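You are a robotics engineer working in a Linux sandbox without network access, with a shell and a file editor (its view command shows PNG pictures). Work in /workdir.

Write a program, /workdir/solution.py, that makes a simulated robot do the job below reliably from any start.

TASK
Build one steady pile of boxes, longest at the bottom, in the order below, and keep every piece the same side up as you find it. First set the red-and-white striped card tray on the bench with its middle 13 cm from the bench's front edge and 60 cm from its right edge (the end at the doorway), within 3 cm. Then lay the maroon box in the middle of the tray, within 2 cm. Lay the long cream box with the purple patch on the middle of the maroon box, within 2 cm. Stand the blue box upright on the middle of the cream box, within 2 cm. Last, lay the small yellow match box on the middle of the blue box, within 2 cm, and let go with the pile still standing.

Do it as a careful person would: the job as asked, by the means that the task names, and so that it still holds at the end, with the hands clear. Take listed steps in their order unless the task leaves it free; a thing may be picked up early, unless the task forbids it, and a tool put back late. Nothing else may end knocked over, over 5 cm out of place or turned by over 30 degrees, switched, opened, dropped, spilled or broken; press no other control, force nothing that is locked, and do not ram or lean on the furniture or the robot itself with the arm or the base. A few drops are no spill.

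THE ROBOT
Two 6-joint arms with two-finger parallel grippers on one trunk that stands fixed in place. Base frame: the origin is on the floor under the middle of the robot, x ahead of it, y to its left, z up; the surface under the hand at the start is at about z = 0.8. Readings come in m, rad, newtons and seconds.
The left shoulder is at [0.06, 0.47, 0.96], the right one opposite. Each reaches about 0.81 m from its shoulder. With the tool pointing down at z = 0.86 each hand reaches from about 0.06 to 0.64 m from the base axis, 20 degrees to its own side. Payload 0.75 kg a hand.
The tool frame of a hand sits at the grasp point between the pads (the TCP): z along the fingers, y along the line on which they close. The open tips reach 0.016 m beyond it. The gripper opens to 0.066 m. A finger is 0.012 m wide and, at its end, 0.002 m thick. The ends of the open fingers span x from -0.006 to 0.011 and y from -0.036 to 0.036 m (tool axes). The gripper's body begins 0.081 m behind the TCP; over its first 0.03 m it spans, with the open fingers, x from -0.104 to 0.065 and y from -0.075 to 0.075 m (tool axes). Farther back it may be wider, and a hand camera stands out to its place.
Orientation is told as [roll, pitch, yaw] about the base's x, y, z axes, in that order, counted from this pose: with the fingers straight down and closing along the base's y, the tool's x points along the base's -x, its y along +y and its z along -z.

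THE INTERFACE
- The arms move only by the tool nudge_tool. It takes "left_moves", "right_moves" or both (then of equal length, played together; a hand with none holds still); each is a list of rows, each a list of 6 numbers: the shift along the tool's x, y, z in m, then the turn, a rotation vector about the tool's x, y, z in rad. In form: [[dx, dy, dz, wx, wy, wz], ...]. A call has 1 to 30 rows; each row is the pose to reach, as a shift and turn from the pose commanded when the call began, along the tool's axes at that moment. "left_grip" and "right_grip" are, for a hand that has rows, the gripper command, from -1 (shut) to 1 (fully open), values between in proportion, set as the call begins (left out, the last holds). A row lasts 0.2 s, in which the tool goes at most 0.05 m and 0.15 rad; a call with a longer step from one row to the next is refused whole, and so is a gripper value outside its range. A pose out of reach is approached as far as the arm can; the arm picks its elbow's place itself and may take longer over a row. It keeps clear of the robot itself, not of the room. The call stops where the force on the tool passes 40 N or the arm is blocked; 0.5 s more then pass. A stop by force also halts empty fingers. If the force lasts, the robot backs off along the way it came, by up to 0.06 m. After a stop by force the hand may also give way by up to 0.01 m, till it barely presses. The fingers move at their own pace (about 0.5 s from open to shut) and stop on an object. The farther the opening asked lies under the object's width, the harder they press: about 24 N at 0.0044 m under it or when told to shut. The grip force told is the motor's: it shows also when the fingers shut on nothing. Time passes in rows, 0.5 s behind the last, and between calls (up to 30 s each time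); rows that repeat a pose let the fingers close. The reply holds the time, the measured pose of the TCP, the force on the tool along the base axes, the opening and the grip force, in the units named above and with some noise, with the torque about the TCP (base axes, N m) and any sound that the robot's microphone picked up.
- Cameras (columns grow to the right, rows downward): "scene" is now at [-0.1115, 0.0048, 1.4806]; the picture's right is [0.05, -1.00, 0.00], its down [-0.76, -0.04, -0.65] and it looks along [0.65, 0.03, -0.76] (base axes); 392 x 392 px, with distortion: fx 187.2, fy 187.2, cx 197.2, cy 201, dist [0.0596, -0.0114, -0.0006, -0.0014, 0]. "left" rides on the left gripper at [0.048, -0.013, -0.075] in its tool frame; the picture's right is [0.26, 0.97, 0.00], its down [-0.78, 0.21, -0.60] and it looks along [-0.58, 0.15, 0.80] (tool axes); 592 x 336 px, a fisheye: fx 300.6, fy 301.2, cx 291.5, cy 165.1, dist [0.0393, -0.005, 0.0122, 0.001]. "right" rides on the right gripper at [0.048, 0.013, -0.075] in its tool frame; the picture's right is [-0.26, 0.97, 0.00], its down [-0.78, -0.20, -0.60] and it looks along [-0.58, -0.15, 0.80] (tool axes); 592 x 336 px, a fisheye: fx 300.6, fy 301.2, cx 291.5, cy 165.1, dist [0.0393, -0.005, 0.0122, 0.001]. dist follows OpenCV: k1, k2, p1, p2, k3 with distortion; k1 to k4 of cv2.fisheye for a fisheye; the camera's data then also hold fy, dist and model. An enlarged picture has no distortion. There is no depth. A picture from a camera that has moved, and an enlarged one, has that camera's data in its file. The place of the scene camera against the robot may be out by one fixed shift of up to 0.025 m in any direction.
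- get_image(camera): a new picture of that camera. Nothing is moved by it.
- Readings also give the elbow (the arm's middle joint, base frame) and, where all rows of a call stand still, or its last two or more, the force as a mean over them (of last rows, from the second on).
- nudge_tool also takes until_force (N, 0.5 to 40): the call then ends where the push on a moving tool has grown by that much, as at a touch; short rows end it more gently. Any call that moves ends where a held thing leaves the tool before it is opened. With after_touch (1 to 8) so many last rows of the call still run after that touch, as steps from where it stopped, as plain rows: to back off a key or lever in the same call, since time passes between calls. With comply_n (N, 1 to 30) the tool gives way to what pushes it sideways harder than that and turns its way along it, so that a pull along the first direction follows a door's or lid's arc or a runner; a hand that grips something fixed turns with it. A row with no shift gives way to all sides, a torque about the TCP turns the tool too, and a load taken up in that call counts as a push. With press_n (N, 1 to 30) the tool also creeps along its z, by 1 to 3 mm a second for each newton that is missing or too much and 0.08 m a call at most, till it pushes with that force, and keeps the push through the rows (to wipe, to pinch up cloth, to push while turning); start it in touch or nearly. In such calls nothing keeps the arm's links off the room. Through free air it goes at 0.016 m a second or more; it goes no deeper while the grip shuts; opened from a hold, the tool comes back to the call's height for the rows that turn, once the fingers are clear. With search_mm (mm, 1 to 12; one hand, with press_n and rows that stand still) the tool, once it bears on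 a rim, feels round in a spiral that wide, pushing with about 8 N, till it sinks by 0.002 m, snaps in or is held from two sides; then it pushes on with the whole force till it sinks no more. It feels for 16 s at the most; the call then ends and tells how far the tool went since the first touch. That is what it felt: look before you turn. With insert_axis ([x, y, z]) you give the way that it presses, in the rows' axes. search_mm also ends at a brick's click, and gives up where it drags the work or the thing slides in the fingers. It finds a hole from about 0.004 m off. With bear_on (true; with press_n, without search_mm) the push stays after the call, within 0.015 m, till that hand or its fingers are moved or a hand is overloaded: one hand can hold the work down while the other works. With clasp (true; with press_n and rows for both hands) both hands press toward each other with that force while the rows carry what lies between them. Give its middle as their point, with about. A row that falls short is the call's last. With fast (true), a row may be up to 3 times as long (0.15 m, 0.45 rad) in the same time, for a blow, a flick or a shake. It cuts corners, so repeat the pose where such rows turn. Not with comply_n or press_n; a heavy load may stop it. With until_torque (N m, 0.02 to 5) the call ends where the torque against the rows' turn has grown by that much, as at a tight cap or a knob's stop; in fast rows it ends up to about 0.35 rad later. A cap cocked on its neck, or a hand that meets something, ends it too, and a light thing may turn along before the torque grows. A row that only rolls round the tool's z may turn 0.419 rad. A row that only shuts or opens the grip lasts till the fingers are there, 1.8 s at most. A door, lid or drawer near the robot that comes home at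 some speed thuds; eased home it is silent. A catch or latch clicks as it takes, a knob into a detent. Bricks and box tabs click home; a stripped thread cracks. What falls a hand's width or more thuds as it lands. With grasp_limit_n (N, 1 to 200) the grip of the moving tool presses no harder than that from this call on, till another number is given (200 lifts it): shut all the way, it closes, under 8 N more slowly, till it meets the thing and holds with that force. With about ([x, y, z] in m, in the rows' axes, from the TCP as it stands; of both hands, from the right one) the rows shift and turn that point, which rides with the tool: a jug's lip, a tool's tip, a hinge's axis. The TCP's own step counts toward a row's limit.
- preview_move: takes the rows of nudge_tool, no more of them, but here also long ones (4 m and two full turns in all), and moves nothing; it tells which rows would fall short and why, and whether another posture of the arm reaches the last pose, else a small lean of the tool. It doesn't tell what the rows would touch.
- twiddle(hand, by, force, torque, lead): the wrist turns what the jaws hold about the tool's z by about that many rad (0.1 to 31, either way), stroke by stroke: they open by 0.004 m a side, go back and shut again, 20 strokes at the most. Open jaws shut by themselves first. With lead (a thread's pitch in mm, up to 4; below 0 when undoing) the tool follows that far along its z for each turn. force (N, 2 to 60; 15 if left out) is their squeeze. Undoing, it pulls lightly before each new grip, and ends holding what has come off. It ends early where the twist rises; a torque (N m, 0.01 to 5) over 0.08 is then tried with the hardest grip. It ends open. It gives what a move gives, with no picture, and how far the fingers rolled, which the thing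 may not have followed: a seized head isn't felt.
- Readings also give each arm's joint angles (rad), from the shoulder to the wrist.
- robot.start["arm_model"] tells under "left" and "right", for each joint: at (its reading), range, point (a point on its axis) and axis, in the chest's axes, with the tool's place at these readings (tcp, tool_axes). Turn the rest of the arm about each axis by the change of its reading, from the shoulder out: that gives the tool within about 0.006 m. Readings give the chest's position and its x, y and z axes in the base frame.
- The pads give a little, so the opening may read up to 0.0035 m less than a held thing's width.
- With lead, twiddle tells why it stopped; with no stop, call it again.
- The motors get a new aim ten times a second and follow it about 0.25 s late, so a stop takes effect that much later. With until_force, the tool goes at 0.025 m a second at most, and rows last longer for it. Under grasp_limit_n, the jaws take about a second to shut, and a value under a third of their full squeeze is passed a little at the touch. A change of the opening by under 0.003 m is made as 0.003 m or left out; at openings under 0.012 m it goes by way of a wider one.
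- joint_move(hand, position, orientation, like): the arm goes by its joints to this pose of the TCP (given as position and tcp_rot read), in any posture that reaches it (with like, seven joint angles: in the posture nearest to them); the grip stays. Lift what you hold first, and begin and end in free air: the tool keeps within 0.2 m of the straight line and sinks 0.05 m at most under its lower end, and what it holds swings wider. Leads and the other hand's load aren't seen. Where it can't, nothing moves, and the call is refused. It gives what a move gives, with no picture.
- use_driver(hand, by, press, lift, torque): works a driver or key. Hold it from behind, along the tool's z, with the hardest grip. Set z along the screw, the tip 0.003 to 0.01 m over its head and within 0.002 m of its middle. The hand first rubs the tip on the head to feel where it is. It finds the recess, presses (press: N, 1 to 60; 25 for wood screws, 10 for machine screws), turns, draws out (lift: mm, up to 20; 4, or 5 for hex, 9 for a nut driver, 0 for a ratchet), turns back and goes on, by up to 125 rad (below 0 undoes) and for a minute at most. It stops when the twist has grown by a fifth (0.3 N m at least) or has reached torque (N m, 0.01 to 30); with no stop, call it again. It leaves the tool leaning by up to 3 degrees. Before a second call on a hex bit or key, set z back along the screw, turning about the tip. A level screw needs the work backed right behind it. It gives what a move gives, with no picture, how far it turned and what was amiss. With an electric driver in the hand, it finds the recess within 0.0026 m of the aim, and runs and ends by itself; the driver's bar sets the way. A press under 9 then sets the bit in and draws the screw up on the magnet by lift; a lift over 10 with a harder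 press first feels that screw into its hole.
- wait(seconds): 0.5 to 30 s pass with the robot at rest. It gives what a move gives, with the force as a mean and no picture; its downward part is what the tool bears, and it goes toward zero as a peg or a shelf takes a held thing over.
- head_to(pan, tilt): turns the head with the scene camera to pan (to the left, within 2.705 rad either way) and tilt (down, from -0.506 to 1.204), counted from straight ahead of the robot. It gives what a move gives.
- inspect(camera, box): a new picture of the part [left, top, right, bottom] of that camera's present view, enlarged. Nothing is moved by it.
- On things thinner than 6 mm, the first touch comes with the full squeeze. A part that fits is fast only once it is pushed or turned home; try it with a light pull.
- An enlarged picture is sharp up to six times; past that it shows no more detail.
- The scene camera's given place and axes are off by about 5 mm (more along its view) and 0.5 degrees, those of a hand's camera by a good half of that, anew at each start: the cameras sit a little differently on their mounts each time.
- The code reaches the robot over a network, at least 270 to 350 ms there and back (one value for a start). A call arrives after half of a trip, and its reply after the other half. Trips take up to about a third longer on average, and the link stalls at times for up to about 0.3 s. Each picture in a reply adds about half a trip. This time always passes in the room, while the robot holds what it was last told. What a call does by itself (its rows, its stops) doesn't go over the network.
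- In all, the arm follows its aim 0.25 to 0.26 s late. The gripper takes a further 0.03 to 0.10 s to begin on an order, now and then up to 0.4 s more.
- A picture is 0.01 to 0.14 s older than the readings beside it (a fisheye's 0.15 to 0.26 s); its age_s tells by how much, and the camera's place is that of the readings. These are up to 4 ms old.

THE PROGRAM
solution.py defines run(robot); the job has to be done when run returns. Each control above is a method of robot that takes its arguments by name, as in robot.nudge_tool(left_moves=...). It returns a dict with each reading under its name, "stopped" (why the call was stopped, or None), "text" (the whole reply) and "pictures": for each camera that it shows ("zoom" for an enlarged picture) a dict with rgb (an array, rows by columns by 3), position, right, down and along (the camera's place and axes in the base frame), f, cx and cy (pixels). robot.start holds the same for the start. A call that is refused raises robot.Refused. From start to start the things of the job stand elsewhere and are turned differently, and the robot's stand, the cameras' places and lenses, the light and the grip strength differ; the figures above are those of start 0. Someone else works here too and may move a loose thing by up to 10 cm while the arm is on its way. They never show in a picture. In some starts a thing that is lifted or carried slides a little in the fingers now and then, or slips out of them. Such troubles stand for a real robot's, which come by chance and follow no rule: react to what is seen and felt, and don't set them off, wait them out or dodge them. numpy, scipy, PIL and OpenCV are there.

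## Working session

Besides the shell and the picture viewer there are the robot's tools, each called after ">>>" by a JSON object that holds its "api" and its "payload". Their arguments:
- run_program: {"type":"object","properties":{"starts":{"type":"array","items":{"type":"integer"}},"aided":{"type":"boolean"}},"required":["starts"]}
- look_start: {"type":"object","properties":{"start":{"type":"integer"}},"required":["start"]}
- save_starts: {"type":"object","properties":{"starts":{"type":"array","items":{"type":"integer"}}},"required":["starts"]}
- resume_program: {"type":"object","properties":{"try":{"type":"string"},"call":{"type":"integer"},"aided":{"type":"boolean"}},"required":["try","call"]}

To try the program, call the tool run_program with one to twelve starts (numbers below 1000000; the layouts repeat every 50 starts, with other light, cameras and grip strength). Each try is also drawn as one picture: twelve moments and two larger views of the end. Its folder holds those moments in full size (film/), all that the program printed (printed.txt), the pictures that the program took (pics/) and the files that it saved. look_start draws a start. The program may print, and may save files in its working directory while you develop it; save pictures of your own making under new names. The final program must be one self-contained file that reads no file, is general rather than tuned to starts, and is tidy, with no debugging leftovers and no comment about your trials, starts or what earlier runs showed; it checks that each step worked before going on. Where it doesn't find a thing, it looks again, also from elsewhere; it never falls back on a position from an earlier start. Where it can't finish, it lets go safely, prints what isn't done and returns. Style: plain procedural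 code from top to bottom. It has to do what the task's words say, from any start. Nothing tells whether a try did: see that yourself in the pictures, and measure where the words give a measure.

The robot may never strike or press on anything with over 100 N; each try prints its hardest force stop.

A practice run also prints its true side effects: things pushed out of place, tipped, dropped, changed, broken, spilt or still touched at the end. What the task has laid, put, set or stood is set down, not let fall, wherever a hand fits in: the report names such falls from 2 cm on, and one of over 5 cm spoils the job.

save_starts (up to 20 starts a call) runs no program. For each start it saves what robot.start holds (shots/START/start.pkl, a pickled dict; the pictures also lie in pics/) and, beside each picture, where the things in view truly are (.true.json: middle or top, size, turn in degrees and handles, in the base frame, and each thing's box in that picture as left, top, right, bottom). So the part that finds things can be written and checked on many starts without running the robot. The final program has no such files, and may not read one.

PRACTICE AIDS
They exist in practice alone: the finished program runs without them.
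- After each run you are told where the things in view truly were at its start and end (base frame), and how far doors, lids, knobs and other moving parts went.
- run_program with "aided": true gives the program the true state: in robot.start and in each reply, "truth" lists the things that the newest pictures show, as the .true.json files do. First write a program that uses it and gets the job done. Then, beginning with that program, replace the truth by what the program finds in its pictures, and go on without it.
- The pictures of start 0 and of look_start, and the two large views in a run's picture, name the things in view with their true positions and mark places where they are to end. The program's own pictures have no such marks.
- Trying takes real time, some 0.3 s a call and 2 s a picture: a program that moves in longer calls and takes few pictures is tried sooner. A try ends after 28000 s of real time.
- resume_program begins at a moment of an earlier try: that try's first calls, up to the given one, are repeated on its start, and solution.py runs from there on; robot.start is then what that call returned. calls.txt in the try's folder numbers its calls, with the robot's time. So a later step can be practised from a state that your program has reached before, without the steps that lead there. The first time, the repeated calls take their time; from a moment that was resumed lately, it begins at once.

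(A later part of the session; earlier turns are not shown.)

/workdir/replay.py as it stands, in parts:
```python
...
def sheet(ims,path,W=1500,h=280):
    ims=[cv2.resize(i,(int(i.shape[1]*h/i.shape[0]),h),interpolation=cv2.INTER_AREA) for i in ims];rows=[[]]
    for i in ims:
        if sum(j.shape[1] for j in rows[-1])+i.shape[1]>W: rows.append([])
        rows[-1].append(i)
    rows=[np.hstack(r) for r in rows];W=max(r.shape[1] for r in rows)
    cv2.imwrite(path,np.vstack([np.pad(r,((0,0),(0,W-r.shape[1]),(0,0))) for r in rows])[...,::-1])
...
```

View /workdir/v/a.png

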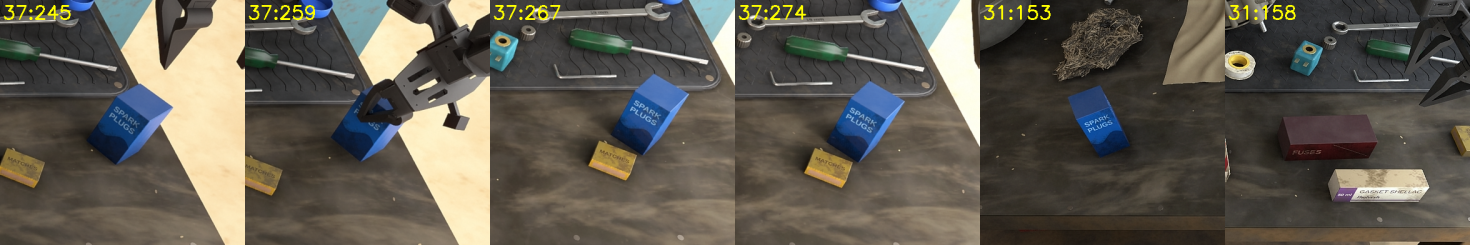

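>>> {"api": "run_program", "payload": {"starts": [40,41,42,43,44,45,46,47,48,49]}}

```text
start 40: the program ran to its end; ended at 536 s after 353 calls; force stops 0; side effects: none; picture: runs/022_start40/film.png
truly, at the start (base frame, m): striped card tray middle [0.379, 0.242, 0.81], turned 0.0 degrees; bench front strip top [0.36, 0.03, 0.8], turned -90.0 degrees; maroon fuse box middle [0.373, -0.24, 0.82], turned -90.0 degrees; striped card tray top [0.379, 0.242, 0.802], turned 0.0 degrees; gasket shellac box middle [0.317, -0.281, 0.818], turned -90.0 degrees; blue spark plug box middle [0.401, 0.06, 0.844], turned 18.0 degrees; yellow match box middle [0.326, 0.008, 0.807], turned -133.0 degrees; black knurled idle screw middle [0.607, -0.181, 0.912], turned 168.0 degrees; teal solenoid coil middle [0.545, -0.252, 0.825], turned -125.0 degrees; hex key middle [0.525, -0.381, 0.807], turned -88.0 degrees; thread tape spool middle [0.545, -0.14, 0.813], turned -80.0 degrees; knurled coil nut middle [0.605, -0.31, 0.811], turned -90.0 degrees; green screwdriver middle [0.562, -0.466, 0.817], turned -107.0 degrees; black-lidded gas reducer middle [0.683, -0.168, 0.857], turned 168.0 degrees
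truly, at the end (base frame, m): striped card tray middle [0.361, 0.001, 0.81], turned -90.0 degrees; bench front strip top [0.36, 0.03, 0.8], turned -90.0 degrees; maroon fuse box middle [0.364, 0.003, 0.824], turned -90.0 degrees; striped card tray top [0.361, 0.001, 0.802], turned -90.0 degrees; gasket shellac box middle [0.364, 0.003, 0.862], turned -89.0 degrees; blue spark plug box middle [0.367, 0.003, 0.924], turned 1.0 degrees; yellow match box middle [0.366, 0.003, 0.975], turned 0.0 degrees; hex key middle [0.525, -0.381, 0.807], turned -88.0 degrees; green screwdriver middle [0.562, -0.466, 0.817], turned -107.0 degrees; cotton waste wad middle [0.572, 0.508, 0.82]; teal solenoid coil middle [0.545, -0.252, 0.825], turned -125.0 degrees; black knurled idle screw middle [0.607, -0.181, 0.912], turned 168.0 degrees; knurled coil nut middle [0.605, -0.31, 0.811], turned -90.0 degrees
truly, parts that move: probe rod slides from -85 (shut) to 0 (open) mm: -0 at the start, -0 to -0 on the way, -0 at the end
The pile is built and the hands are clear.

start 41: the program ran to its end; ended at 529 s after 346 calls; force stops 0; side effects: none; picture: runs/022_start41/film.png
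truly, at the start (base frame, m): striped card tray middle [0.365, 0.328, 0.81], turned 0.0 degrees; bench front strip top [0.41, 0.03, 0.8], turned -90.0 degrees; maroon fuse box middle [0.5, -0.26, 0.82], turned -90.0 degrees; striped card tray top [0.365, 0.328, 0.802], turned 0.0 degrees; gasket shellac box middle [0.379, -0.241, 0.818], turned -90.0 degrees; blue spark plug box middle [0.475, 0.117, 0.844], turned 76.0 degrees; yellow match box middle [0.408, 0.043, 0.807], turned -19.0 degrees; black knurled idle screw middle [0.657, -0.181, 0.912], turned 168.0 degrees; thread tape spool middle [0.595, -0.14, 0.813], turned -80.0 degrees; teal solenoid coil middle [0.595, -0.252, 0.825], turned -125.0 degrees; hex key middle [0.575, -0.381, 0.807], turned -88.0 degrees
truly, at the end (base frame, m): striped card tray middle [0.409, -0.002, 0.81], turned -90.0 degrees; bench front strip top [0.41, 0.03, 0.8], turned -90.0 degrees; maroon fuse box middle [0.41, -0.002, 0.824], turned -90.0 degrees; striped card tray top [0.409, -0.002, 0.802], turned -90.0 degrees; gasket shellac box middle [0.41, -0.002, 0.862], turned -91.0 degrees; blue spark plug box middle [0.41, -0.004, 0.924], turned 14.0 degrees; yellow match box middle [0.409, -0.003, 0.975], turned 74.0 degrees; hex key middle [0.575, -0.381, 0.807], turned -88.0 degrees; green screwdriver middle [0.612, -0.466, 0.817], turned -107.0 degrees; teal solenoid coil middle [0.595, -0.252, 0.825], turned -125.0 degrees; cotton waste wad middle [0.622, 0.508, 0.82]
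truly, parts that move: probe rod slides from -85 (shut) to 0 (open) mm: -0 at the start, -0 to -0 on the way, -0 at the end
The pile is built and the hands are clear.

start 42: the program ran to its end; ended at 571 s after 344 calls; force stops 0; side effects: none; picture: runs/022_start42/film.png
truly, at the start (base frame, m): striped card tray middle [0.396, 0.292, 0.81], turned 0.0 degrees; bench front strip top [0.41, -0.02, 0.8], turned -90.0 degrees; maroon fuse box middle [0.414, -0.324, 0.82], turned -90.0 degrees; striped card tray top [0.396, 0.292, 0.802], turned 0.0 degrees; gasket shellac box middle [0.355, -0.222, 0.818], turned -90.0 degrees; blue spark plug box middle [0.467, -0.013, 0.844], turned -31.0 degrees; yellow match box middle [0.347, 0.066, 0.807], turned 70.0 degrees; black knurled idle screw middle [0.657, -0.231, 0.912], turned 168.0 degrees; thread tape spool middle [0.595, -0.19, 0.813], turned -80.0 degrees; teal solenoid coil middle [0.595, -0.302, 0.825], turned -125.0 degrees; floral cloth middle [0.718, 0.128, 0.804], its own corners [[0.534, 0.334, 0.801], [0.549, -0.08, 0.801], [0.893, -0.08, 0.801], [0.877, 0.344, 0.801]], 84% lying open
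truly, at the end (base frame, m): striped card tray middle [0.41, -0.051, 0.81], turned -90.0 degrees; bench front strip top [0.41, -0.02, 0.8], turned -90.0 degrees; maroon fuse box middle [0.411, -0.05, 0.824], turned -89.0 degrees; striped card tray top [0.41, -0.051, 0.802], turned -90.0 degrees; gasket shellac box middle [0.411, -0.048, 0.862], turned -90.0 degrees; blue spark plug box middle [0.412, -0.049, 0.924], turned 1.0 degrees; yellow match box middle [0.411, -0.049, 0.975], turned 104.0 degrees; hex key middle [0.575, -0.431, 0.807], turned -88.0 degrees; cotton waste wad middle [0.622, 0.458, 0.82]; teal solenoid coil middle [0.595, -0.302, 0.825], turned -125.0 degrees; green screwdriver middle [0.612, -0.516, 0.817], turned -107.0 degrees; black knurled idle screw middle [0.657, -0.231, 0.912], turned 168.0 degrees
truly, parts that move: vice jaw slides from 0 (shut) to 80 (open) mm: 0 at the start, 0 to 0 on the way, 0 at the end; vice screw bar turns from 0 (shut) to 200 (open) degrees: 0 at the start, 0 to 0 on the way, 0 at the end; probe rod slides from -85 (shut) to 0 (open) mm: -0 at the start, -0 to -0 on the way, -0 at the end
The pile is built and the hands are clear.

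start 43: the program ran to its end; ended at 498 s after 329 calls; force stops 0; side effects: none; picture: runs/022_start43/film.png
truly, at the start (base frame, m): striped card tray middle [0.432, 0.383, 0.81], turned 0.0 degrees; bench front strip top [0.41, 0.08, 0.8], turned -90.0 degrees; maroon fuse box middle [0.463, -0.154, 0.82], turned -90.0 degrees; striped card tray top [0.432, 0.383, 0.802], turned 0.0 degrees; gasket shellac box middle [0.329, -0.141, 0.818], turned -90.0 degrees; blue spark plug box middle [0.425, 0.057, 0.844], turned 126.0 degrees; yellow match box middle [0.325, 0.214, 0.807], turned 15.0 degrees; black knurled idle screw middle [0.657, -0.13, 0.912], turned 168.0 degrees; thread tape spool middle [0.595, -0.09, 0.813], turned -80.0 degrees; teal solenoid coil middle [0.595, -0.202, 0.825], turned -125.0 degrees; hex key middle [0.575, -0.331, 0.807], turned -88.0 degrees; knurled coil nut middle [0.655, -0.26, 0.811], turned -90.0 degrees; black-lidded gas reducer middle [0.733, -0.117, 0.857], turned 168.0 degrees; green screwdriver middle [0.612, -0.416, 0.817], turned -107.0 degrees
truly, at the end (base frame, m): striped card tray middle [0.406, 0.05, 0.81], turned -90.0 degrees; bench front strip top [0.41, 0.08, 0.8], turned -90.0 degrees; maroon fuse box middle [0.409, 0.05, 0.824], turned -90.0 degrees; striped card tray top [0.406, 0.05, 0.802], turned -90.0 degrees; gasket shellac box middle [0.41, 0.05, 0.862], turned -89.0 degrees; blue spark plug box middle [0.41, 0.049, 0.924], turned 92.0 degrees; yellow match box middle [0.409, 0.048, 0.975], turned 16.0 degrees; hex key middle [0.575, -0.331, 0.807], turned -88.0 degrees; green screwdriver middle [0.612, -0.416, 0.817], turned -107.0 degrees
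truly, parts that move: probe rod slides from -85 (shut) to 0 (open) mm: -0 at the start, -0 to -0 on the way, -0 at the end; vice jaw slides from 0 (shut) to 80 (open) mm: 0 at the start, 0 to 0 on the way, 0 at the end; red test key slides from 0 (shut) to 4 (open) mm: -0 at the start, -0 to -0 on the way, -0 at the end; vice screw bar turns from 0 (shut) to 200 (open) degrees: 0 at the start, 0 to 0 on the way, 0 at the end; tester mains switch turns from -22 (shut) to 22 (open) degrees: -22 at the start, -22 to -22 on the way, -22 at the end
The pile is built and the hands are clear.

start 44: the program ran to its end; ended at 542 s after 337 calls; force stops 0; side effects: none; picture: runs/022_start44/film.png
truly, at the start (base frame, m): striped card tray middle [0.383, 0.299, 0.81], turned 0.0 degrees; bench front strip top [0.41, 0.03, 0.8], turned -90.0 degrees; maroon fuse box middle [0.48, -0.313, 0.82], turned -90.0 degrees; striped card tray top [0.383, 0.299, 0.802], turned 0.0 degrees; gasket shellac box middle [0.304, -0.191, 0.818], turned -90.0 degrees; blue spark plug box middle [0.463, -0.003, 0.844], turned 131.0 degrees; yellow match box middle [0.34, 0.004, 0.807], turned -101.0 degrees; teal solenoid coil middle [0.595, -0.252, 0.825], turned -125.0 degrees; hex key middle [0.575, -0.381, 0.807], turned -88.0 degrees; black knurled idle screw middle [0.657, -0.181, 0.912], turned 168.0 degrees; thread tape spool middle [0.595, -0.14, 0.813], turned -80.0 degrees; knurled coil nut middle [0.655, -0.31, 0.811], turned -90.0 degrees; green screwdriver middle [0.612, -0.466, 0.817], turned -107.0 degrees
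truly, at the end (base frame, m): striped card tray middle [0.407, 0.002, 0.81], turned -90.0 degrees; bench front strip top [0.41, 0.03, 0.8], turned -90.0 degrees; maroon fuse box middle [0.408, 0.003, 0.824], turned -90.0 degrees; striped card tray top [0.407, 0.002, 0.802], turned -90.0 degrees; gasket shellac box middle [0.409, 0.003, 0.862], turned -90.0 degrees; blue spark plug box middle [0.408, 0.003, 0.924], turned 90.0 degrees; yellow match box middle [0.408, 0.004, 0.975], turned -15.0 degrees; hex key middle [0.575, -0.381, 0.807], turned -88.0 degrees; green screwdriver middle [0.612, -0.466, 0.817], turned -107.0 degrees; teal solenoid coil middle [0.595, -0.252, 0.825], turned -125.0 degrees; cotton waste wad middle [0.622, 0.508, 0.82]
truly, parts that move: probe rod slides from -85 (shut) to 0 (open) mm: -0 at the start, -0 to -0 on the way, -0 at the end
The pile is built and the hands are clear.

start 45: the program ran to its end; ended at 495 s after 316 calls; force stops 0; side effects: none; picture: runs/022_start45/film.png
truly, at the start (base frame, m): striped card tray middle [0.423, 0.281, 0.81], turned 0.0 degrees; bench front strip top [0.46, 0.03, 0.8], turned -90.0 degrees; maroon fuse box middle [0.495, -0.174, 0.82], turned -90.0 degrees; striped card tray top [0.423, 0.281, 0.802], turned 0.0 degrees; gasket shellac box middle [0.365, -0.214, 0.818], turned -90.0 degrees; blue spark plug box middle [0.556, 0.095, 0.844], turned -172.0 degrees; yellow match box middle [0.462, 0.055, 0.807], turned 31.0 degrees; thread tape spool middle [0.645, -0.14, 0.813], turned -80.0 degrees; black knurled idle screw middle [0.707, -0.181, 0.912], turned 168.0 degrees; teal solenoid coil middle [0.645, -0.252, 0.825], turned -125.0 degrees
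truly, at the end (base frame, m): striped card tray middle [0.457, 0.003, 0.81], turned -90.0 degrees; bench front strip top [0.46, 0.03, 0.8], turned -90.0 degrees; maroon fuse box middle [0.458, 0.002, 0.824], turned -90.0 degrees; striped card tray top [0.457, 0.003, 0.802], turned -90.0 degrees; gasket shellac box middle [0.458, 0.001, 0.862], turned -90.0 degrees; blue spark plug box middle [0.457, -0.001, 0.924], turned 106.0 degrees; yellow match box middle [0.458, 0.001, 0.975], turned -74.0 degrees; hex key middle [0.625, -0.381, 0.807], turned -88.0 degrees
truly, parts that move: probe rod slides from -85 (shut) to 0 (open) mm: -0 at the start, -0 to -0 on the way, -0 at the end; vice jaw slides from 0 (shut) to 80 (open) mm: 0 at the start, 0 to 0 on the way, 0 at the end; vice screw bar turns from 0 (shut) to 200 (open) degrees: 0 at the start, 0 to 0 on the way, 0 at the end; red test key slides from 0 (shut) to 4 (open) mm: -0 at the start, -0 to -0 on the way, -0 at the end
The pile is built and the hands are clear.

start 46: the program ran to its end; ended at 540 s after 349 calls; force stops 0; side effects: none; picture: runs/022_start46/film.png
truly, at the start (base frame, m): striped card tray middle [0.398, 0.357, 0.81], turned 0.0 degrees; bench front strip top [0.41, 0.08, 0.8], turned -90.0 degrees; maroon fuse box middle [0.462, -0.185, 0.82], turned -90.0 degrees; striped card tray top [0.398, 0.357, 0.802], turned 0.0 degrees; gasket shellac box middle [0.301, -0.168, 0.818], turned -90.0 degrees; blue spark plug box middle [0.427, 0.157, 0.844], turned -2.0 degrees; yellow match box middle [0.315, 0.058, 0.807], turned 113.0 degrees; black knurled idle screw middle [0.657, -0.13, 0.912], turned 168.0 degrees; thread tape spool middle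 [0.595, -0.09, 0.813], turned -80.0 degrees; teal solenoid coil middle [0.595, -0.202, 0.825], turned -125.0 degrees; hex key middle [0.575, -0.331, 0.807], turned -88.0 degrees; knurled coil nut middle [0.655, -0.26, 0.811], turned -90.0 degrees; black-lidded gas reducer middle [0.733, -0.117, 0.857], turned 168.0 degrees
truly, at the end (base frame, m): striped card tray middle [0.408, 0.049, 0.81], turned -90.0 degrees; bench front strip top [0.41, 0.08, 0.8], turned -90.0 degrees; maroon fuse box middle [0.409, 0.049, 0.824], turned -90.0 degrees; striped card tray top [0.408, 0.049, 0.802], turned -90.0 degrees; gasket shellac box middle [0.41, 0.048, 0.862], turned -90.0 degrees; blue spark plug box middle [0.409, 0.048, 0.924], turned -90.0 degrees; yellow match box middle [0.407, 0.049, 0.975], turned 105.0 degrees; hex key middle [0.575, -0.331, 0.807], turned -88.0 degrees; green screwdriver middle [0.612, -0.416, 0.817], turned -107.0 degrees
truly, parts that move: vice jaw slides from 0 (shut) to 80 (open) mm: 0 at the start, 0 to 0 on the way, 0 at the end; probe rod slides from -85 (shut) to 0 (open) mm: -0 at the start, -0 to -0 on the way, -0 at the end; red test key slides from 0 (shut) to 4 (open) mm: -0 at the start, -0 to -0 on the way, -0 at the end; vice screw bar turns from 0 (shut) to 200 (open) degrees: 0 at the start, 0 to 0 on the way, 0 at the end; tester mains switch turns from -22 (shut) to 22 (open) degrees: -22 at the start, -22 to -22 on the way, -22 at the end
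The pile is built and the hands are clear.

start 47: the program ran to its end; ended at 518 s after 330 calls; force stops 0; side effects: none; picture: runs/022_start47/film.png
truly, at the start (base frame, m): striped card tray middle [0.405, 0.366, 0.81], turned 0.0 degrees; bench front strip top [0.46, 0.08, 0.8], turned -90.0 degrees; maroon fuse box middle [0.504, -0.136, 0.82], turned -90.0 degrees; striped card tray top [0.405, 0.366, 0.802], turned 0.0 degrees; gasket shellac box middle [0.38, -0.177, 0.818], turned -90.0 degrees; blue spark plug box middle [0.514, 0.077, 0.844], turned -114.0 degrees; yellow match box middle [0.442, 0.096, 0.807], turned -114.0 degrees; teal solenoid coil middle [0.645, -0.202, 0.825], turned -125.0 degrees; thread tape spool middle [0.645, -0.09, 0.813], turned -80.0 degrees; black knurled idle screw middle [0.707, -0.13, 0.912], turned 168.0 degrees; hex key middle [0.625, -0.331, 0.807], turned -88.0 degrees; knurled coil nut middle [0.705, -0.26, 0.811], turned -90.0 degrees
truly, at the end (base frame, m): striped card tray middle [0.462, 0.05, 0.81], turned -90.0 degrees; bench front strip top [0.46, 0.08, 0.8], turned -90.0 degrees; maroon fuse box middle [0.464, 0.052, 0.824], turned -90.0 degrees; striped card tray top [0.462, 0.05, 0.802], turned -90.0 degrees; gasket shellac box middle [0.463, 0.052, 0.862], turned -91.0 degrees; blue spark plug box middle [0.464, 0.052, 0.924], turned -165.0 degrees; yellow match box middle [0.465, 0.054, 0.975], turned -166.0 degrees; hex key middle [0.625, -0.331, 0.807], turned -88.0 degrees
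truly, parts that move: probe rod slides from -85 (shut) to 0 (open) mm: -0 at the start, -0 to -0 on the way, -0 at the end; vice jaw slides from 0 (shut) to 80 (open) mm: 0 at the start, 0 to 0 on the way, 0 at the end; vice screw bar turns from 0 (shut) to 200 (open) degrees: 0 at the start, 0 to 0 on the way, 0 at the end; red test key slides from 0 (shut) to 4 (open) mm: -0 at the start, -0 to -0 on the way, -0 at the end
The pile is built and the hands are clear.

start 48: the program ran to its end; ended at 542 s after 340 calls; force stops 0; side effects: none; picture: runs/022_start48/film.png
truly, at the start (base frame, m): striped card tray middle [0.386, 0.265, 0.81], turned 0.0 degrees; bench front strip top [0.41, 0.03, 0.8], turned -90.0 degrees; maroon fuse box middle [0.405, -0.27, 0.82], turned -90.0 degrees; striped card tray top [0.386, 0.265, 0.802], turned 0.0 degrees; gasket shellac box middle [0.329, -0.294, 0.818], turned -90.0 degrees; blue spark plug box middle [0.427, 0.001, 0.844], turned 160.0 degrees; yellow match box middle [0.343, -0.032, 0.807], turned -20.0 degrees; hex key middle [0.575, -0.381, 0.807], turned -88.0 degrees; teal solenoid coil middle [0.595, -0.252, 0.825], turned -125.0 degrees; black knurled idle screw middle [0.657, -0.18, 0.912], turned 168.0 degrees; green screwdriver middle [0.612, -0.466, 0.817], turned -107.0 degrees; thread tape spool middle [0.595, -0.14, 0.813], turned -80.0 degrees; knurled coil nut middle [0.655, -0.31, 0.811], turned -90.0 degrees
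truly, at the end (base frame, m): striped card tray middle [0.406, -0.002, 0.81], turned -90.0 degrees; bench front strip top [0.41, 0.03, 0.8], turned -90.0 degrees; maroon fuse box middle [0.407, -0.001, 0.824], turned -91.0 degrees; striped card tray top [0.406, -0.002, 0.802], turned -90.0 degrees; gasket shellac box middle [0.406, -0.001, 0.862], turned -91.0 degrees; blue spark plug box middle [0.408, -0.002, 0.924], turned 105.0 degrees; yellow match box middle [0.408, -0.002, 0.975], turned -105.0 degrees; hex key middle [0.575, -0.381, 0.807], turned -88.0 degrees; green screwdriver middle [0.612, -0.466, 0.817], turned -107.0 degrees; cotton waste wad middle [0.622, 0.508, 0.82]; teal solenoid coil middle [0.595, -0.252, 0.825], turned -125.0 degrees
truly, parts that move: probe rod slides from -85 (shut) to 0 (open) mm: -0 at the start, -0 to -0 on the way, -0 at the end
The pile is built and the hands are clear.

start 49: the program ran to its end; ended at 508 s after 330 calls; force stops 0; side effects: none; picture: runs/022_start49/film.png
truly, at the start (base frame, m): striped card tray middle [0.421, 0.209, 0.81], turned 0.0 degrees; bench front strip top [0.41, 0.03, 0.8], turned -90.0 degrees; maroon fuse box middle [0.492, -0.179, 0.82], turned -90.0 degrees; striped card tray top [0.421, 0.209, 0.802], turned 0.0 degrees; gasket shellac box middle [0.381, -0.235, 0.818], turned -90.0 degrees; blue spark plug box middle [0.479, 0.062, 0.844], turned -10.0 degrees; yellow match box middle [0.387, 0.112, 0.807], turned -98.0 degrees; black knurled idle screw middle [0.657, -0.181, 0.912], turned 168.0 degrees; thread tape spool middle [0.595, -0.14, 0.813], turned -80.0 degrees; teal solenoid coil middle [0.595, -0.252, 0.825], turned -125.0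 degrees
truly, at the end (base frame, m): striped card tray middle [0.408, -0.001, 0.81], turned -90.0 degrees; bench front strip top [0.41, 0.03, 0.8], turned -90.0 degrees; maroon fuse box middle [0.41, 0.001, 0.824], turned -90.0 degrees; striped card tray top [0.408, -0.001, 0.802], turned -90.0 degrees; gasket shellac box middle [0.411, 0.0, 0.862], turned -90.0 degrees; blue spark plug box middle [0.41, -0.002, 0.924], turned -89.0 degrees; yellow match box middle [0.411, 0.0, 0.975], turned -74.0 degrees; hex key middle [0.575, -0.381, 0.807], turned -88.0 degrees; cotton waste wad middle [0.622, 0.508, 0.82]; green screwdriver middle [0.612, -0.466, 0.817], turned -107.0 degrees; teal solenoid coil middle [0.595, -0.252, 0.825], turned -125.0 degrees
truly, parts that move: probe rod slides from -85 (shut) to 0 (open) mm: -0 at the start, -0 to -0 on the way, -0 at the end
The pile is built and the hands are clear.
```

```bash
cd /workdir && ls && ls runs | tail -25 && ls runs/022_* | head -40
```

```text
__pycache__
base.py
clean.py
dev.py
devlib.py
ed.py
exp1.py
exp2.py
exp3.py
fin.py
fit0.py
geo.py
lst.py
mk.sh
mont.py
mv.py
ov.py
p1.py
p2.py
pics
plt.py
rep.py
replay.py
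runs
shots
slips.py
solution.py
src
src_012
src_013
src_014
src_017
src_020
start0
t1.py
t10.py
t11.py
t12.py
t13.py
t14.py
t15.py
t16.py
t17.py
t18.py
t19.py
t2.py
t20.py
t21.py
t22.py
t23.py
t24.py
t25.py
t26.py
t27.py
t28.py
t3.py
t4.py
t5.py
t6.py
t7.py
t8.py
t9.py
tr.py
v
020_start123
020_start124
020_start125
020_start126
020_start127
021_start30
021_start31
021_start32
021_start33
021_start34
021_start35
021_start36
021_start37
021_start38
021_start39
022_start40
022_start41
022_start42
022_start43
022_start44
022_start45
022_start46
022_start47
022_start48
022_start49
runs/022_start40:
calls.txt
film
film.png
pics
printed.txt
solution.py

runs/022_start41:
calls.txt
film
film.png
pics
printed.txt
solution.py

runs/022_start42:
calls.txt
film
film.png
pics
printed.txt
solution.py

runs/022_start43:
calls.txt
film
film.png
pics
printed.txt
solution.py

runs/022_start44:
calls.txt
film
film.png
pics
printed.txt
solution.py
```

```bash
cd /workdir && sed -n 1,60p replay.py && md5sum solution.py && wc -l solution.py
```

```text
"""python3 replay.py RUN from to [kinds]: rerun the run's own solution.py (or NEW=1: the current one) on its logged replies; draw the fits between two calls"""
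import sys,os,glob,pickle,cv2,numpy as np
def load(run):
    start,log=pickle.load(open(f'{run}/log.pkl','rb'))
    files=[f for f in sorted(glob.glob(f'{run}/pics/*.png'),key=lambda f:int(os.path.basename(f).split('_')[0])) if not os.path.basename(f).startswith('000_')]
    k=0
    for n,a,rep in log:
        if isinstance(rep,dict):
            for c,p in rep['pictures'].items():
                p['file']=files[k] if k<len(files) else None;k+=1
    return start,log
class Done(BaseException): pass
class Replay:
    class Refused(Exception): pass
    def __init__(s,run,stop=1e9): s.start,s.log=load(run);s.k=0;s.stop=stop
    def __getattr__(s,n):
        def call(**a):
            if s.k>=min(len(s.log),s.stop): raise Done
            m,b,rep=s.log[s.k];s.k+=1
            if m!=n or a.get('camera')!=b.get('camera'): print('diverged at',s.k,n,m);raise Done
            if isinstance(rep,str): raise s.Refused(rep)
            return dict(rep,pictures={c:dict(p,rgb=cv2.imread(p['file'])[...,::-1].copy()) for c,p in rep['pictures'].items()})
        return call
def program(run):
    G={};exec(compile(open('/workdir/solution.py' if os.environ.get('NEW') else f'{run}/solution.py').read(),'sol','exec'),G);return G
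def overlay(G,view,things,only=None):
    view=G['current'](view);things=[G['current'](t) for t in things]
    im=view['rgb'].copy();m=np.isfinite(view['robot depth']);im[m]=(im[m]*0.85+np.array([25,0,25])).astype(np.uint8)
    for t in things:
        for u in G['visible_edges'](view,t,things)[1]: cv2.circle(im,tuple(np.int32(u*16)),20,(0,255,0) if t['name']==only else (0,200,255),-1,cv2.LINE_AA,4)
    return im
def sheet(ims,path,W=1500,h=280):
    ims=[cv2.resize(i,(int(i.shape[1]*h/i.shape[0]),h),interpolation=cv2.INTER_AREA) for i in ims];rows=[[]]
    for i in ims:
        if sum(j.shape[1] for j in rows[-1])+i.shape[1]>W: rows.append([])
        rows[-1].append(i)
    rows=[np.hstack(r) for r in rows];W=max(r.shape[1] for r in rows)
    cv2.imwrite(path,np.vstack([np.pad(r,((0,0),(0,W-r.shape[1]),(0,0))) for r in rows])[...,::-1])
if __name__=='__main__':
    run=glob.glob(f'/workdir/runs/{sys.argv[1]}*')[0];spans=[tuple(map(int,s.split('-'))) for s in sys.argv[2].split(',')]
    kinds=sys.argv[3].split(',') if len(sys.argv)>3 else ['sight_load','sight_hand','still_there','fit_thing']
    G=program(run);r=Replay(run,max(s[-1] for s in spans));ims={}
    ag=G['agreement']
    def spy(views,thing,things):
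        res=ag(views,thing,things);who=sys._getframe(1).f_code.co_name
        if who=='<dictcomp>': who='sight_hand'
        G['FITS'][-1]=(who,)+G['FITS'][-1][1:]
        if who in kinds and any(s[0]<=r.k<=s[-1] for s in spans):
            for v in views:
                im=overlay(G,v,list(things) or [thing],thing['name']);cv2.putText(im,'%d %s'%(r.k,who),(4,16),0,.55,(255,255,0),2);ims[r.k,id(v['rgb'])]=im
        return res
    G['agreement']=spy
    try: G['run'](r)
    except Done: pass
    if os.environ.get('NOTES'): print('\n'.join(n for n in G['NOTES'] if any(s[0]<=int(n.split()[0])<=s[-1] for s in spans)))
    print(len(ims),'pictures');sheet(list(ims.values()),'/workdir/v/a.png',h=int(os.environ.get('H',280)))
9cc2f260240c3652b5b23d19832c40ab  solution.py
1739 solution.py
```

```bash
cd /workdir && head -12 runs/022_start40/calls.txt | cut -c1-200; for d in runs/022_*; do echo $d $(md5sum < $d/solution.py); cat $d/printed.txt | head -20; done; cat slips.py | head -40; cat fin.py | head -30
```

```text
1 5.0 s nudge_tool
2 5.3 s get_image
3 9.1 s nudge_tool
4 9.4 s get_image
5 11.1 s head_to
6 11.4 s get_image
7 11.9 s inspect
8 12.4 s inspect
9 12.9 s inspect
10 13.5 s inspect
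11 14.7 s inspect
12 16.1 s inspect
runs/022_start40 9cc2f260240c3652b5b23d19832c40ab -
The pile is built and the hands are clear.
runs/022_start41 9cc2f260240c3652b5b23d19832c40ab -
The pile is built and the hands are clear.
runs/022_start42 9cc2f260240c3652b5b23d19832c40ab -
The pile is built and the hands are clear.
runs/022_start43 9cc2f260240c3652b5b23d19832c40ab -
The pile is built and the hands are clear.
runs/022_start44 9cc2f260240c3652b5b23d19832c40ab -
The pile is built and the hands are clear.
runs/022_start45 9cc2f260240c3652b5b23d19832c40ab -
The pile is built and the hands are clear.
runs/022_start46 9cc2f260240c3652b5b23d19832c40ab -
The pile is built and the hands are clear.
runs/022_start47 9cc2f260240c3652b5b23d19832c40ab -
The pile is built and the hands are clear.
runs/022_start48 9cc2f260240c3652b5b23d19832c40ab -
The pile is built and the hands are clear.
runs/022_start49 9cc2f260240c3652b5b23d19832c40ab -
The pile is built and the hands are clear.
import sys
from devlib import *
for run in sorted(sum([glob.glob(f'runs/{a}*') for a in sys.argv[1:]],[])):
    try: s,log=pickle.load(open(run+'/log.pkl','rb'))
    except: continue
    held={};read=s
    for k,(n,a,rep) in enumerate(log,1):
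        if isinstance(rep,str): continue
        if 'clock' in rep: read=rep
        for h in HANDS:
            g=a.get(h+'_grip')
            if g is not None: held[h]={'t':read['clock']} if g==-1 else None
            if not held.get(h): continue
            pose=read_pose(read,h);T=[t for t in rep.get('truth') or [] if t['name'] in TN and 'centre' in t]
            if 'name' not in held[h]:
                if not T: continue
                held[h]['name']=min(T,key=lambda t:np.linalg.norm(pose['p']-t['centre']))['name']
            T=[t for t in T if t['name']==held[h]['name']]
            if not T: continue
            t=T[0];loc=to_local(pose,np.array(t['centre']));tilt=t.get('tilt',0)
            if 'loc' in held[h]:
                d=loc-held[h]['loc'];far=np.linalg.norm(pose['p']-held[h]['p'])
                lim=(0.004+0.015*far)*(2 if 'tray' in t['name'] else 1)
                if np.linalg.norm(d)>lim or abs(tilt-held[h]['tilt'])>3.5: print(run[5:],k,TN[t['name']],'dt %.1f-%.1f'%(held[h]['c']-held[h]['t'],read['clock']-held[h]['t']),'moved %.0f'%(far*1000),'d',np.round(d*1000),'tilt',held[h]['tilt'],tilt,'z',t['centre'][2],'STOP' if rep.get('stopped') else '')
            held[h].update(loc=loc,p=pose['p'],tilt=tilt,c=read['clock'])
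"""end state by the logged truth"""
import sys
from devlib import *
for run in sorted(glob.glob(f'runs/{sys.argv[1]}*'),key=lambda d:int(d.split('start')[1])):
    s,log=pickle.load(open(run+'/log.pkl','rb'));T={}
    for n,a,rep in log:
        if not isinstance(rep,str):
            for t in rep.get('truth') or []:
                if t['name'] in TN and 'centre' in t: T[TN[t['name']]]=t
                if t['name']=='bench front strip' and 'top' in t: T['goal']={'centre':np.array(t['top'])-[0,.03,0]}
    o=('goal',)+ORDER
    print(run[5:],' '.join('%s %.0f z%.3f t%d'%(b[0],1000*level_distance(np.array(T[b]['centre']),np.array(T.get(a,T[b])['centre'])),T[b]['centre'][2],T[b].get('tilt',0)) for a,b in zip(o,o[1:])))
```

```bash
cd /workdir && cat > seg.py <<'E'
import sys,glob,re
for d in sorted(sum([glob.glob(f'runs/{a}*') for a in sys.argv[1:]],[])):
    L=[l.split() for l in open(d+'/calls.txt') if l.strip()]
    s=''.join(l[3][0] for l in L)
    blocks=[(m.start(),m.end()) for m in re.finditer('i{5,}',s)]
    segs=[(a[1]+1,b[0]-a[1]) for a,b in zip(blocks,blocks[1:]+[(len(s),0)])]
    print(d,len(s),' '.join('%d:%d'%x for x in segs))
E
python3 seg.py 021 022
```

```text
runs/021_start30 312 38:30 77:30 112:31 148:36 189:40 234:35 274:34 313:0
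runs/021_start31 338 39:32 80:37 122:29 156:5 171:34 210:40 255:36 296:38 339:0
runs/021_start32 315 38:30 77:32 114:33 152:34 191:37 233:36 274:37 316:0
runs/021_start33 307 38:31 78:31 114:29 148:34 187:36 228:34 267:36 308:0
runs/021_start34 334 39:28 76:9 99:29 133:29 167:35 207:38 250:41 296:34 335:0
runs/021_start35 315 38:28 75:30 110:34 149:36 190:37 232:35 272:39 316:0
runs/021_start36 317 39:32 80:35 120:31 156:35 196:36 237:36 278:35 318:0
runs/021_start37 363 38:34 81:36 122:32 159:35 199:44 248:17 275:41 321:38 364:0
runs/021_start38 309 38:27 74:32 111:28 144:37 186:39 230:35 270:35 310:0
runs/021_start39 339 38:28 75:11 100:33 138:32 175:34 214:36 255:37 297:38 340:0
runs/022_start40 353 38:19 71:27 107:31 143:34 182:37 224:39 268:41 314:35 354:0
runs/022_start41 346 38:33 80:30 115:32 152:37 194:37 236:10 256:37 298:44 347:0
runs/022_start42 344 38:37 84:29 118:31 154:36 195:23 223:36 264:34 303:37 345:0
runs/022_start43 329 38:34 81:30 116:38 159:34 198:37 240:43 288:37 330:0
runs/022_start44 337 38:34 81:32 118:30 153:9 172:35 212:39 256:36 297:36 338:0
runs/022_start45 316 38:28 75:30 110:33 148:36 189:38 232:36 273:39 317:0
runs/022_start46 349 38:37 84:30 119:33 157:5 172:41 218:41 264:39 308:37 350:0
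runs/022_start47 330 38:28 75:4 93:28 126:29 160:34 199:48 252:34 291:35 331:0
runs/022_start48 340 38:9 61:30 100:28 133:32 170:34 209:41 255:40 300:36 341:0
runs/022_start49 330 38:28 75:30 110:34 149:9 168:34 207:37 249:35 289:37 331:0
```

```bash
cd /workdir && cat > segpics.py <<'E'
import sys,glob,os,cv2,numpy as np
from replay import sheet
ims=[]
for arg in sys.argv[2:]:
    st,a,b=map(int,arg.split(':'))
    d=glob.glob(f'runs/02[12]_start{st}')[0]
    L=[l.split() for l in open(d+'/calls.txt') if l.strip()]
    files=[f for f in sorted(glob.glob(d+'/pics/*.png'),key=lambda f:int(os.path.basename(f).split('_')[0])) if not os.path.basename(f).startswith('000_')]
    idx=[int(l[0]) for l in L if l[3] in('get_image','inspect')]
    assert len(idx)==len(files),(len(idx),len(files))
    for k,f in zip(idx,files):
        if a<=k<=b:
            im=cv2.imread(f)[...,::-1].copy()
            im=cv2.resize(im,(int(im.shape[1]*336/im.shape[0]),336))
            cv2.putText(im,'%d #%d'%(st,k),(4,22),0,.8,(255,255,0),2);ims.append(im)
print(len(ims));sheet(ims,'v/a.png',W=1700,h=int(sys.argv[1]))
E
sed -n 30,72p runs/022_start40/calls.txt | tr '\n' ';'; python3 segpics.py 230 40:33:66
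```

```text
30 29.2 s inspect;31 29.8 s inspect;32 30.5 s inspect;33 31.1 s inspect;34 31.8 s inspect;35 32.3 s inspect;36 32.8 s inspect;37 33.4 s inspect;38 39.2 s nudge_tool;39 39.5 s inspect;40 40.1 s get_image;41 44.0 s nudge_tool;42 44.3 s get_image;43 46.2 s nudge_tool;44 47.5 s nudge_tool;45 50.5 s nudge_tool;46 51.7 s nudge_tool;47 53.5 s nudge_tool;48 53.9 s get_image;49 56.0 s nudge_tool;50 56.3 s get_image;51 56.9 s inspect;52 60.2 s nudge_tool;53 61.4 s nudge_tool;54 63.4 s nudge_tool;55 67.4 s nudge_tool;56 71.9 s nudge_tool;57 72.2 s inspect;58 72.9 s inspect;59 73.5 s inspect;60 74.2 s inspect;61 74.8 s inspect;62 75.4 s inspect;63 75.9 s inspect;64 76.4 s inspect;65 76.9 s inspect;66 78.3 s inspect;67 79.1 s inspect;68 79.6 s inspect;69 80.1 s inspect;70 80.6 s inspect;71 86.0 s nudge_tool;72 86.3 s inspect;21
```

View /workdir/v/a.png

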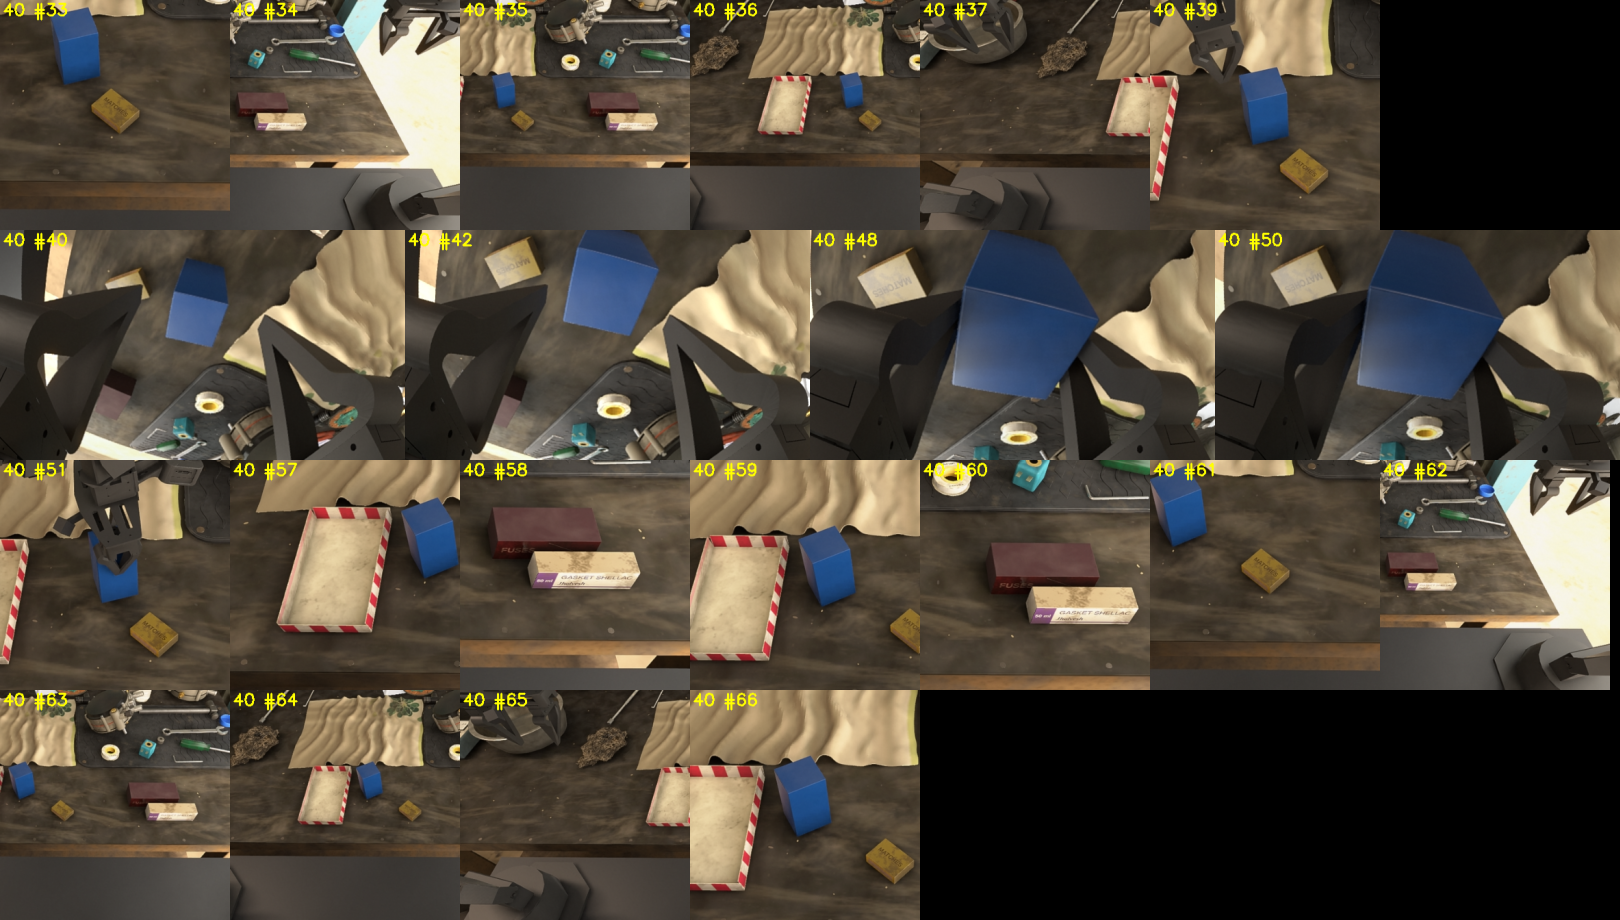

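```bash
cd /workdir && sed -n 190,222p runs/022_start42/calls.txt | tr '\n' ';'; python3 segpics.py 230 42:190:225
```

```text
190 294.3 s inspect;191 295.0 s inspect;192 295.7 s inspect;193 296.4 s inspect;194 297.0 s inspect;195 303.2 s nudge_tool;196 304.8 s nudge_tool;197 305.3 s inspect;198 305.9 s get_image;199 308.2 s nudge_tool;200 312.0 s nudge_tool;201 312.3 s get_image;202 314.3 s nudge_tool;203 316.8 s nudge_tool;204 318.6 s nudge_tool;205 319.0 s get_image;206 322.4 s nudge_tool;207 322.8 s get_image;208 323.5 s inspect;209 327.1 s nudge_tool;210 328.4 s nudge_tool;211 329.7 s nudge_tool;212 331.0 s nudge_tool;213 332.8 s nudge_tool;214 336.6 s nudge_tool;215 342.1 s nudge_tool;216 344.0 s nudge_tool;217 345.7 s nudge_tool;218 346.1 s inspect;219 346.8 s inspect;220 347.4 s inspect;221 348.1 s inspect;222 348.8 s inspect;17
```

View /workdir/v/a.png

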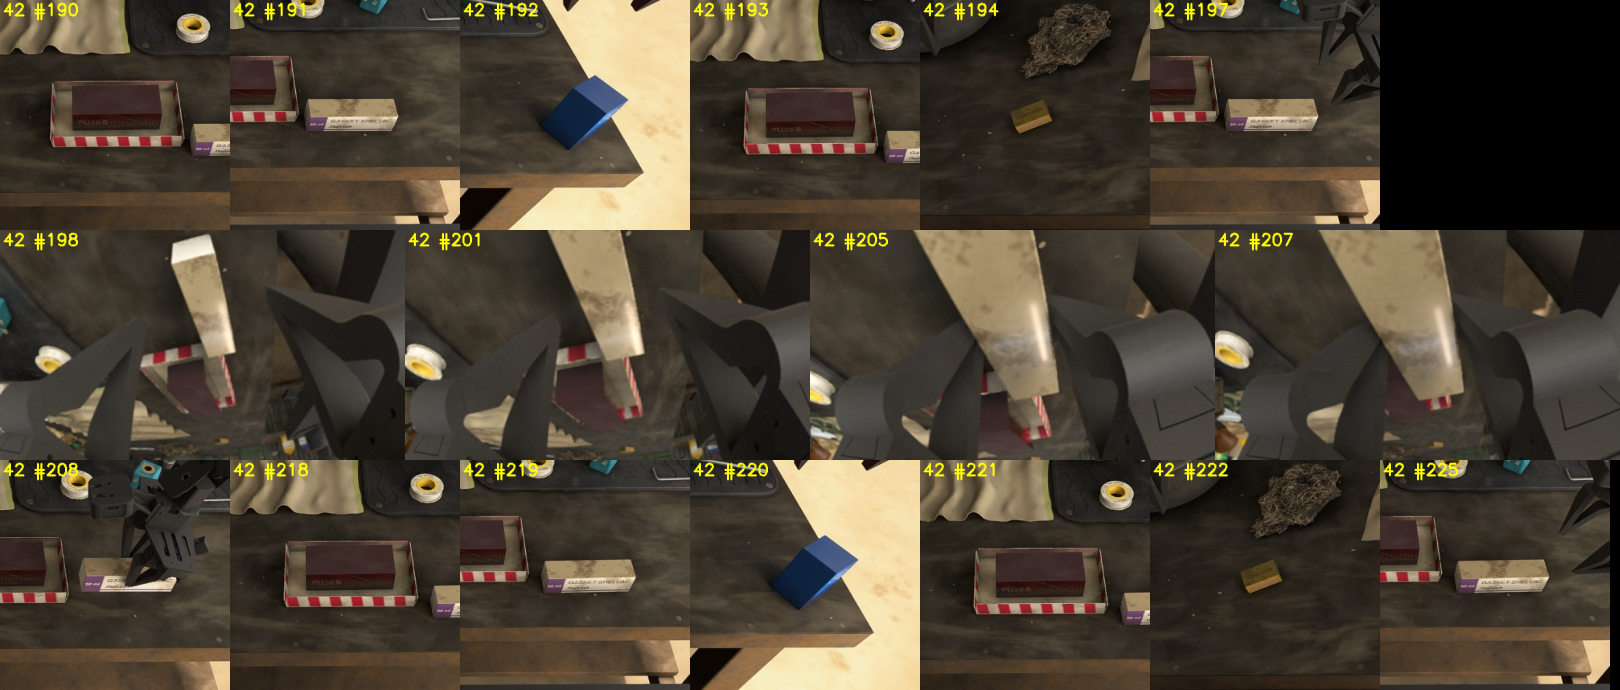

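```bash
cd /workdir && python3 segpics.py 200 41:231:250 44:148:166 46:152:166 && cp v/a.png v/b.png && python3 segpics.py 200 47:70:84 48:29:52 49:144:162
```

```text
37
44
```

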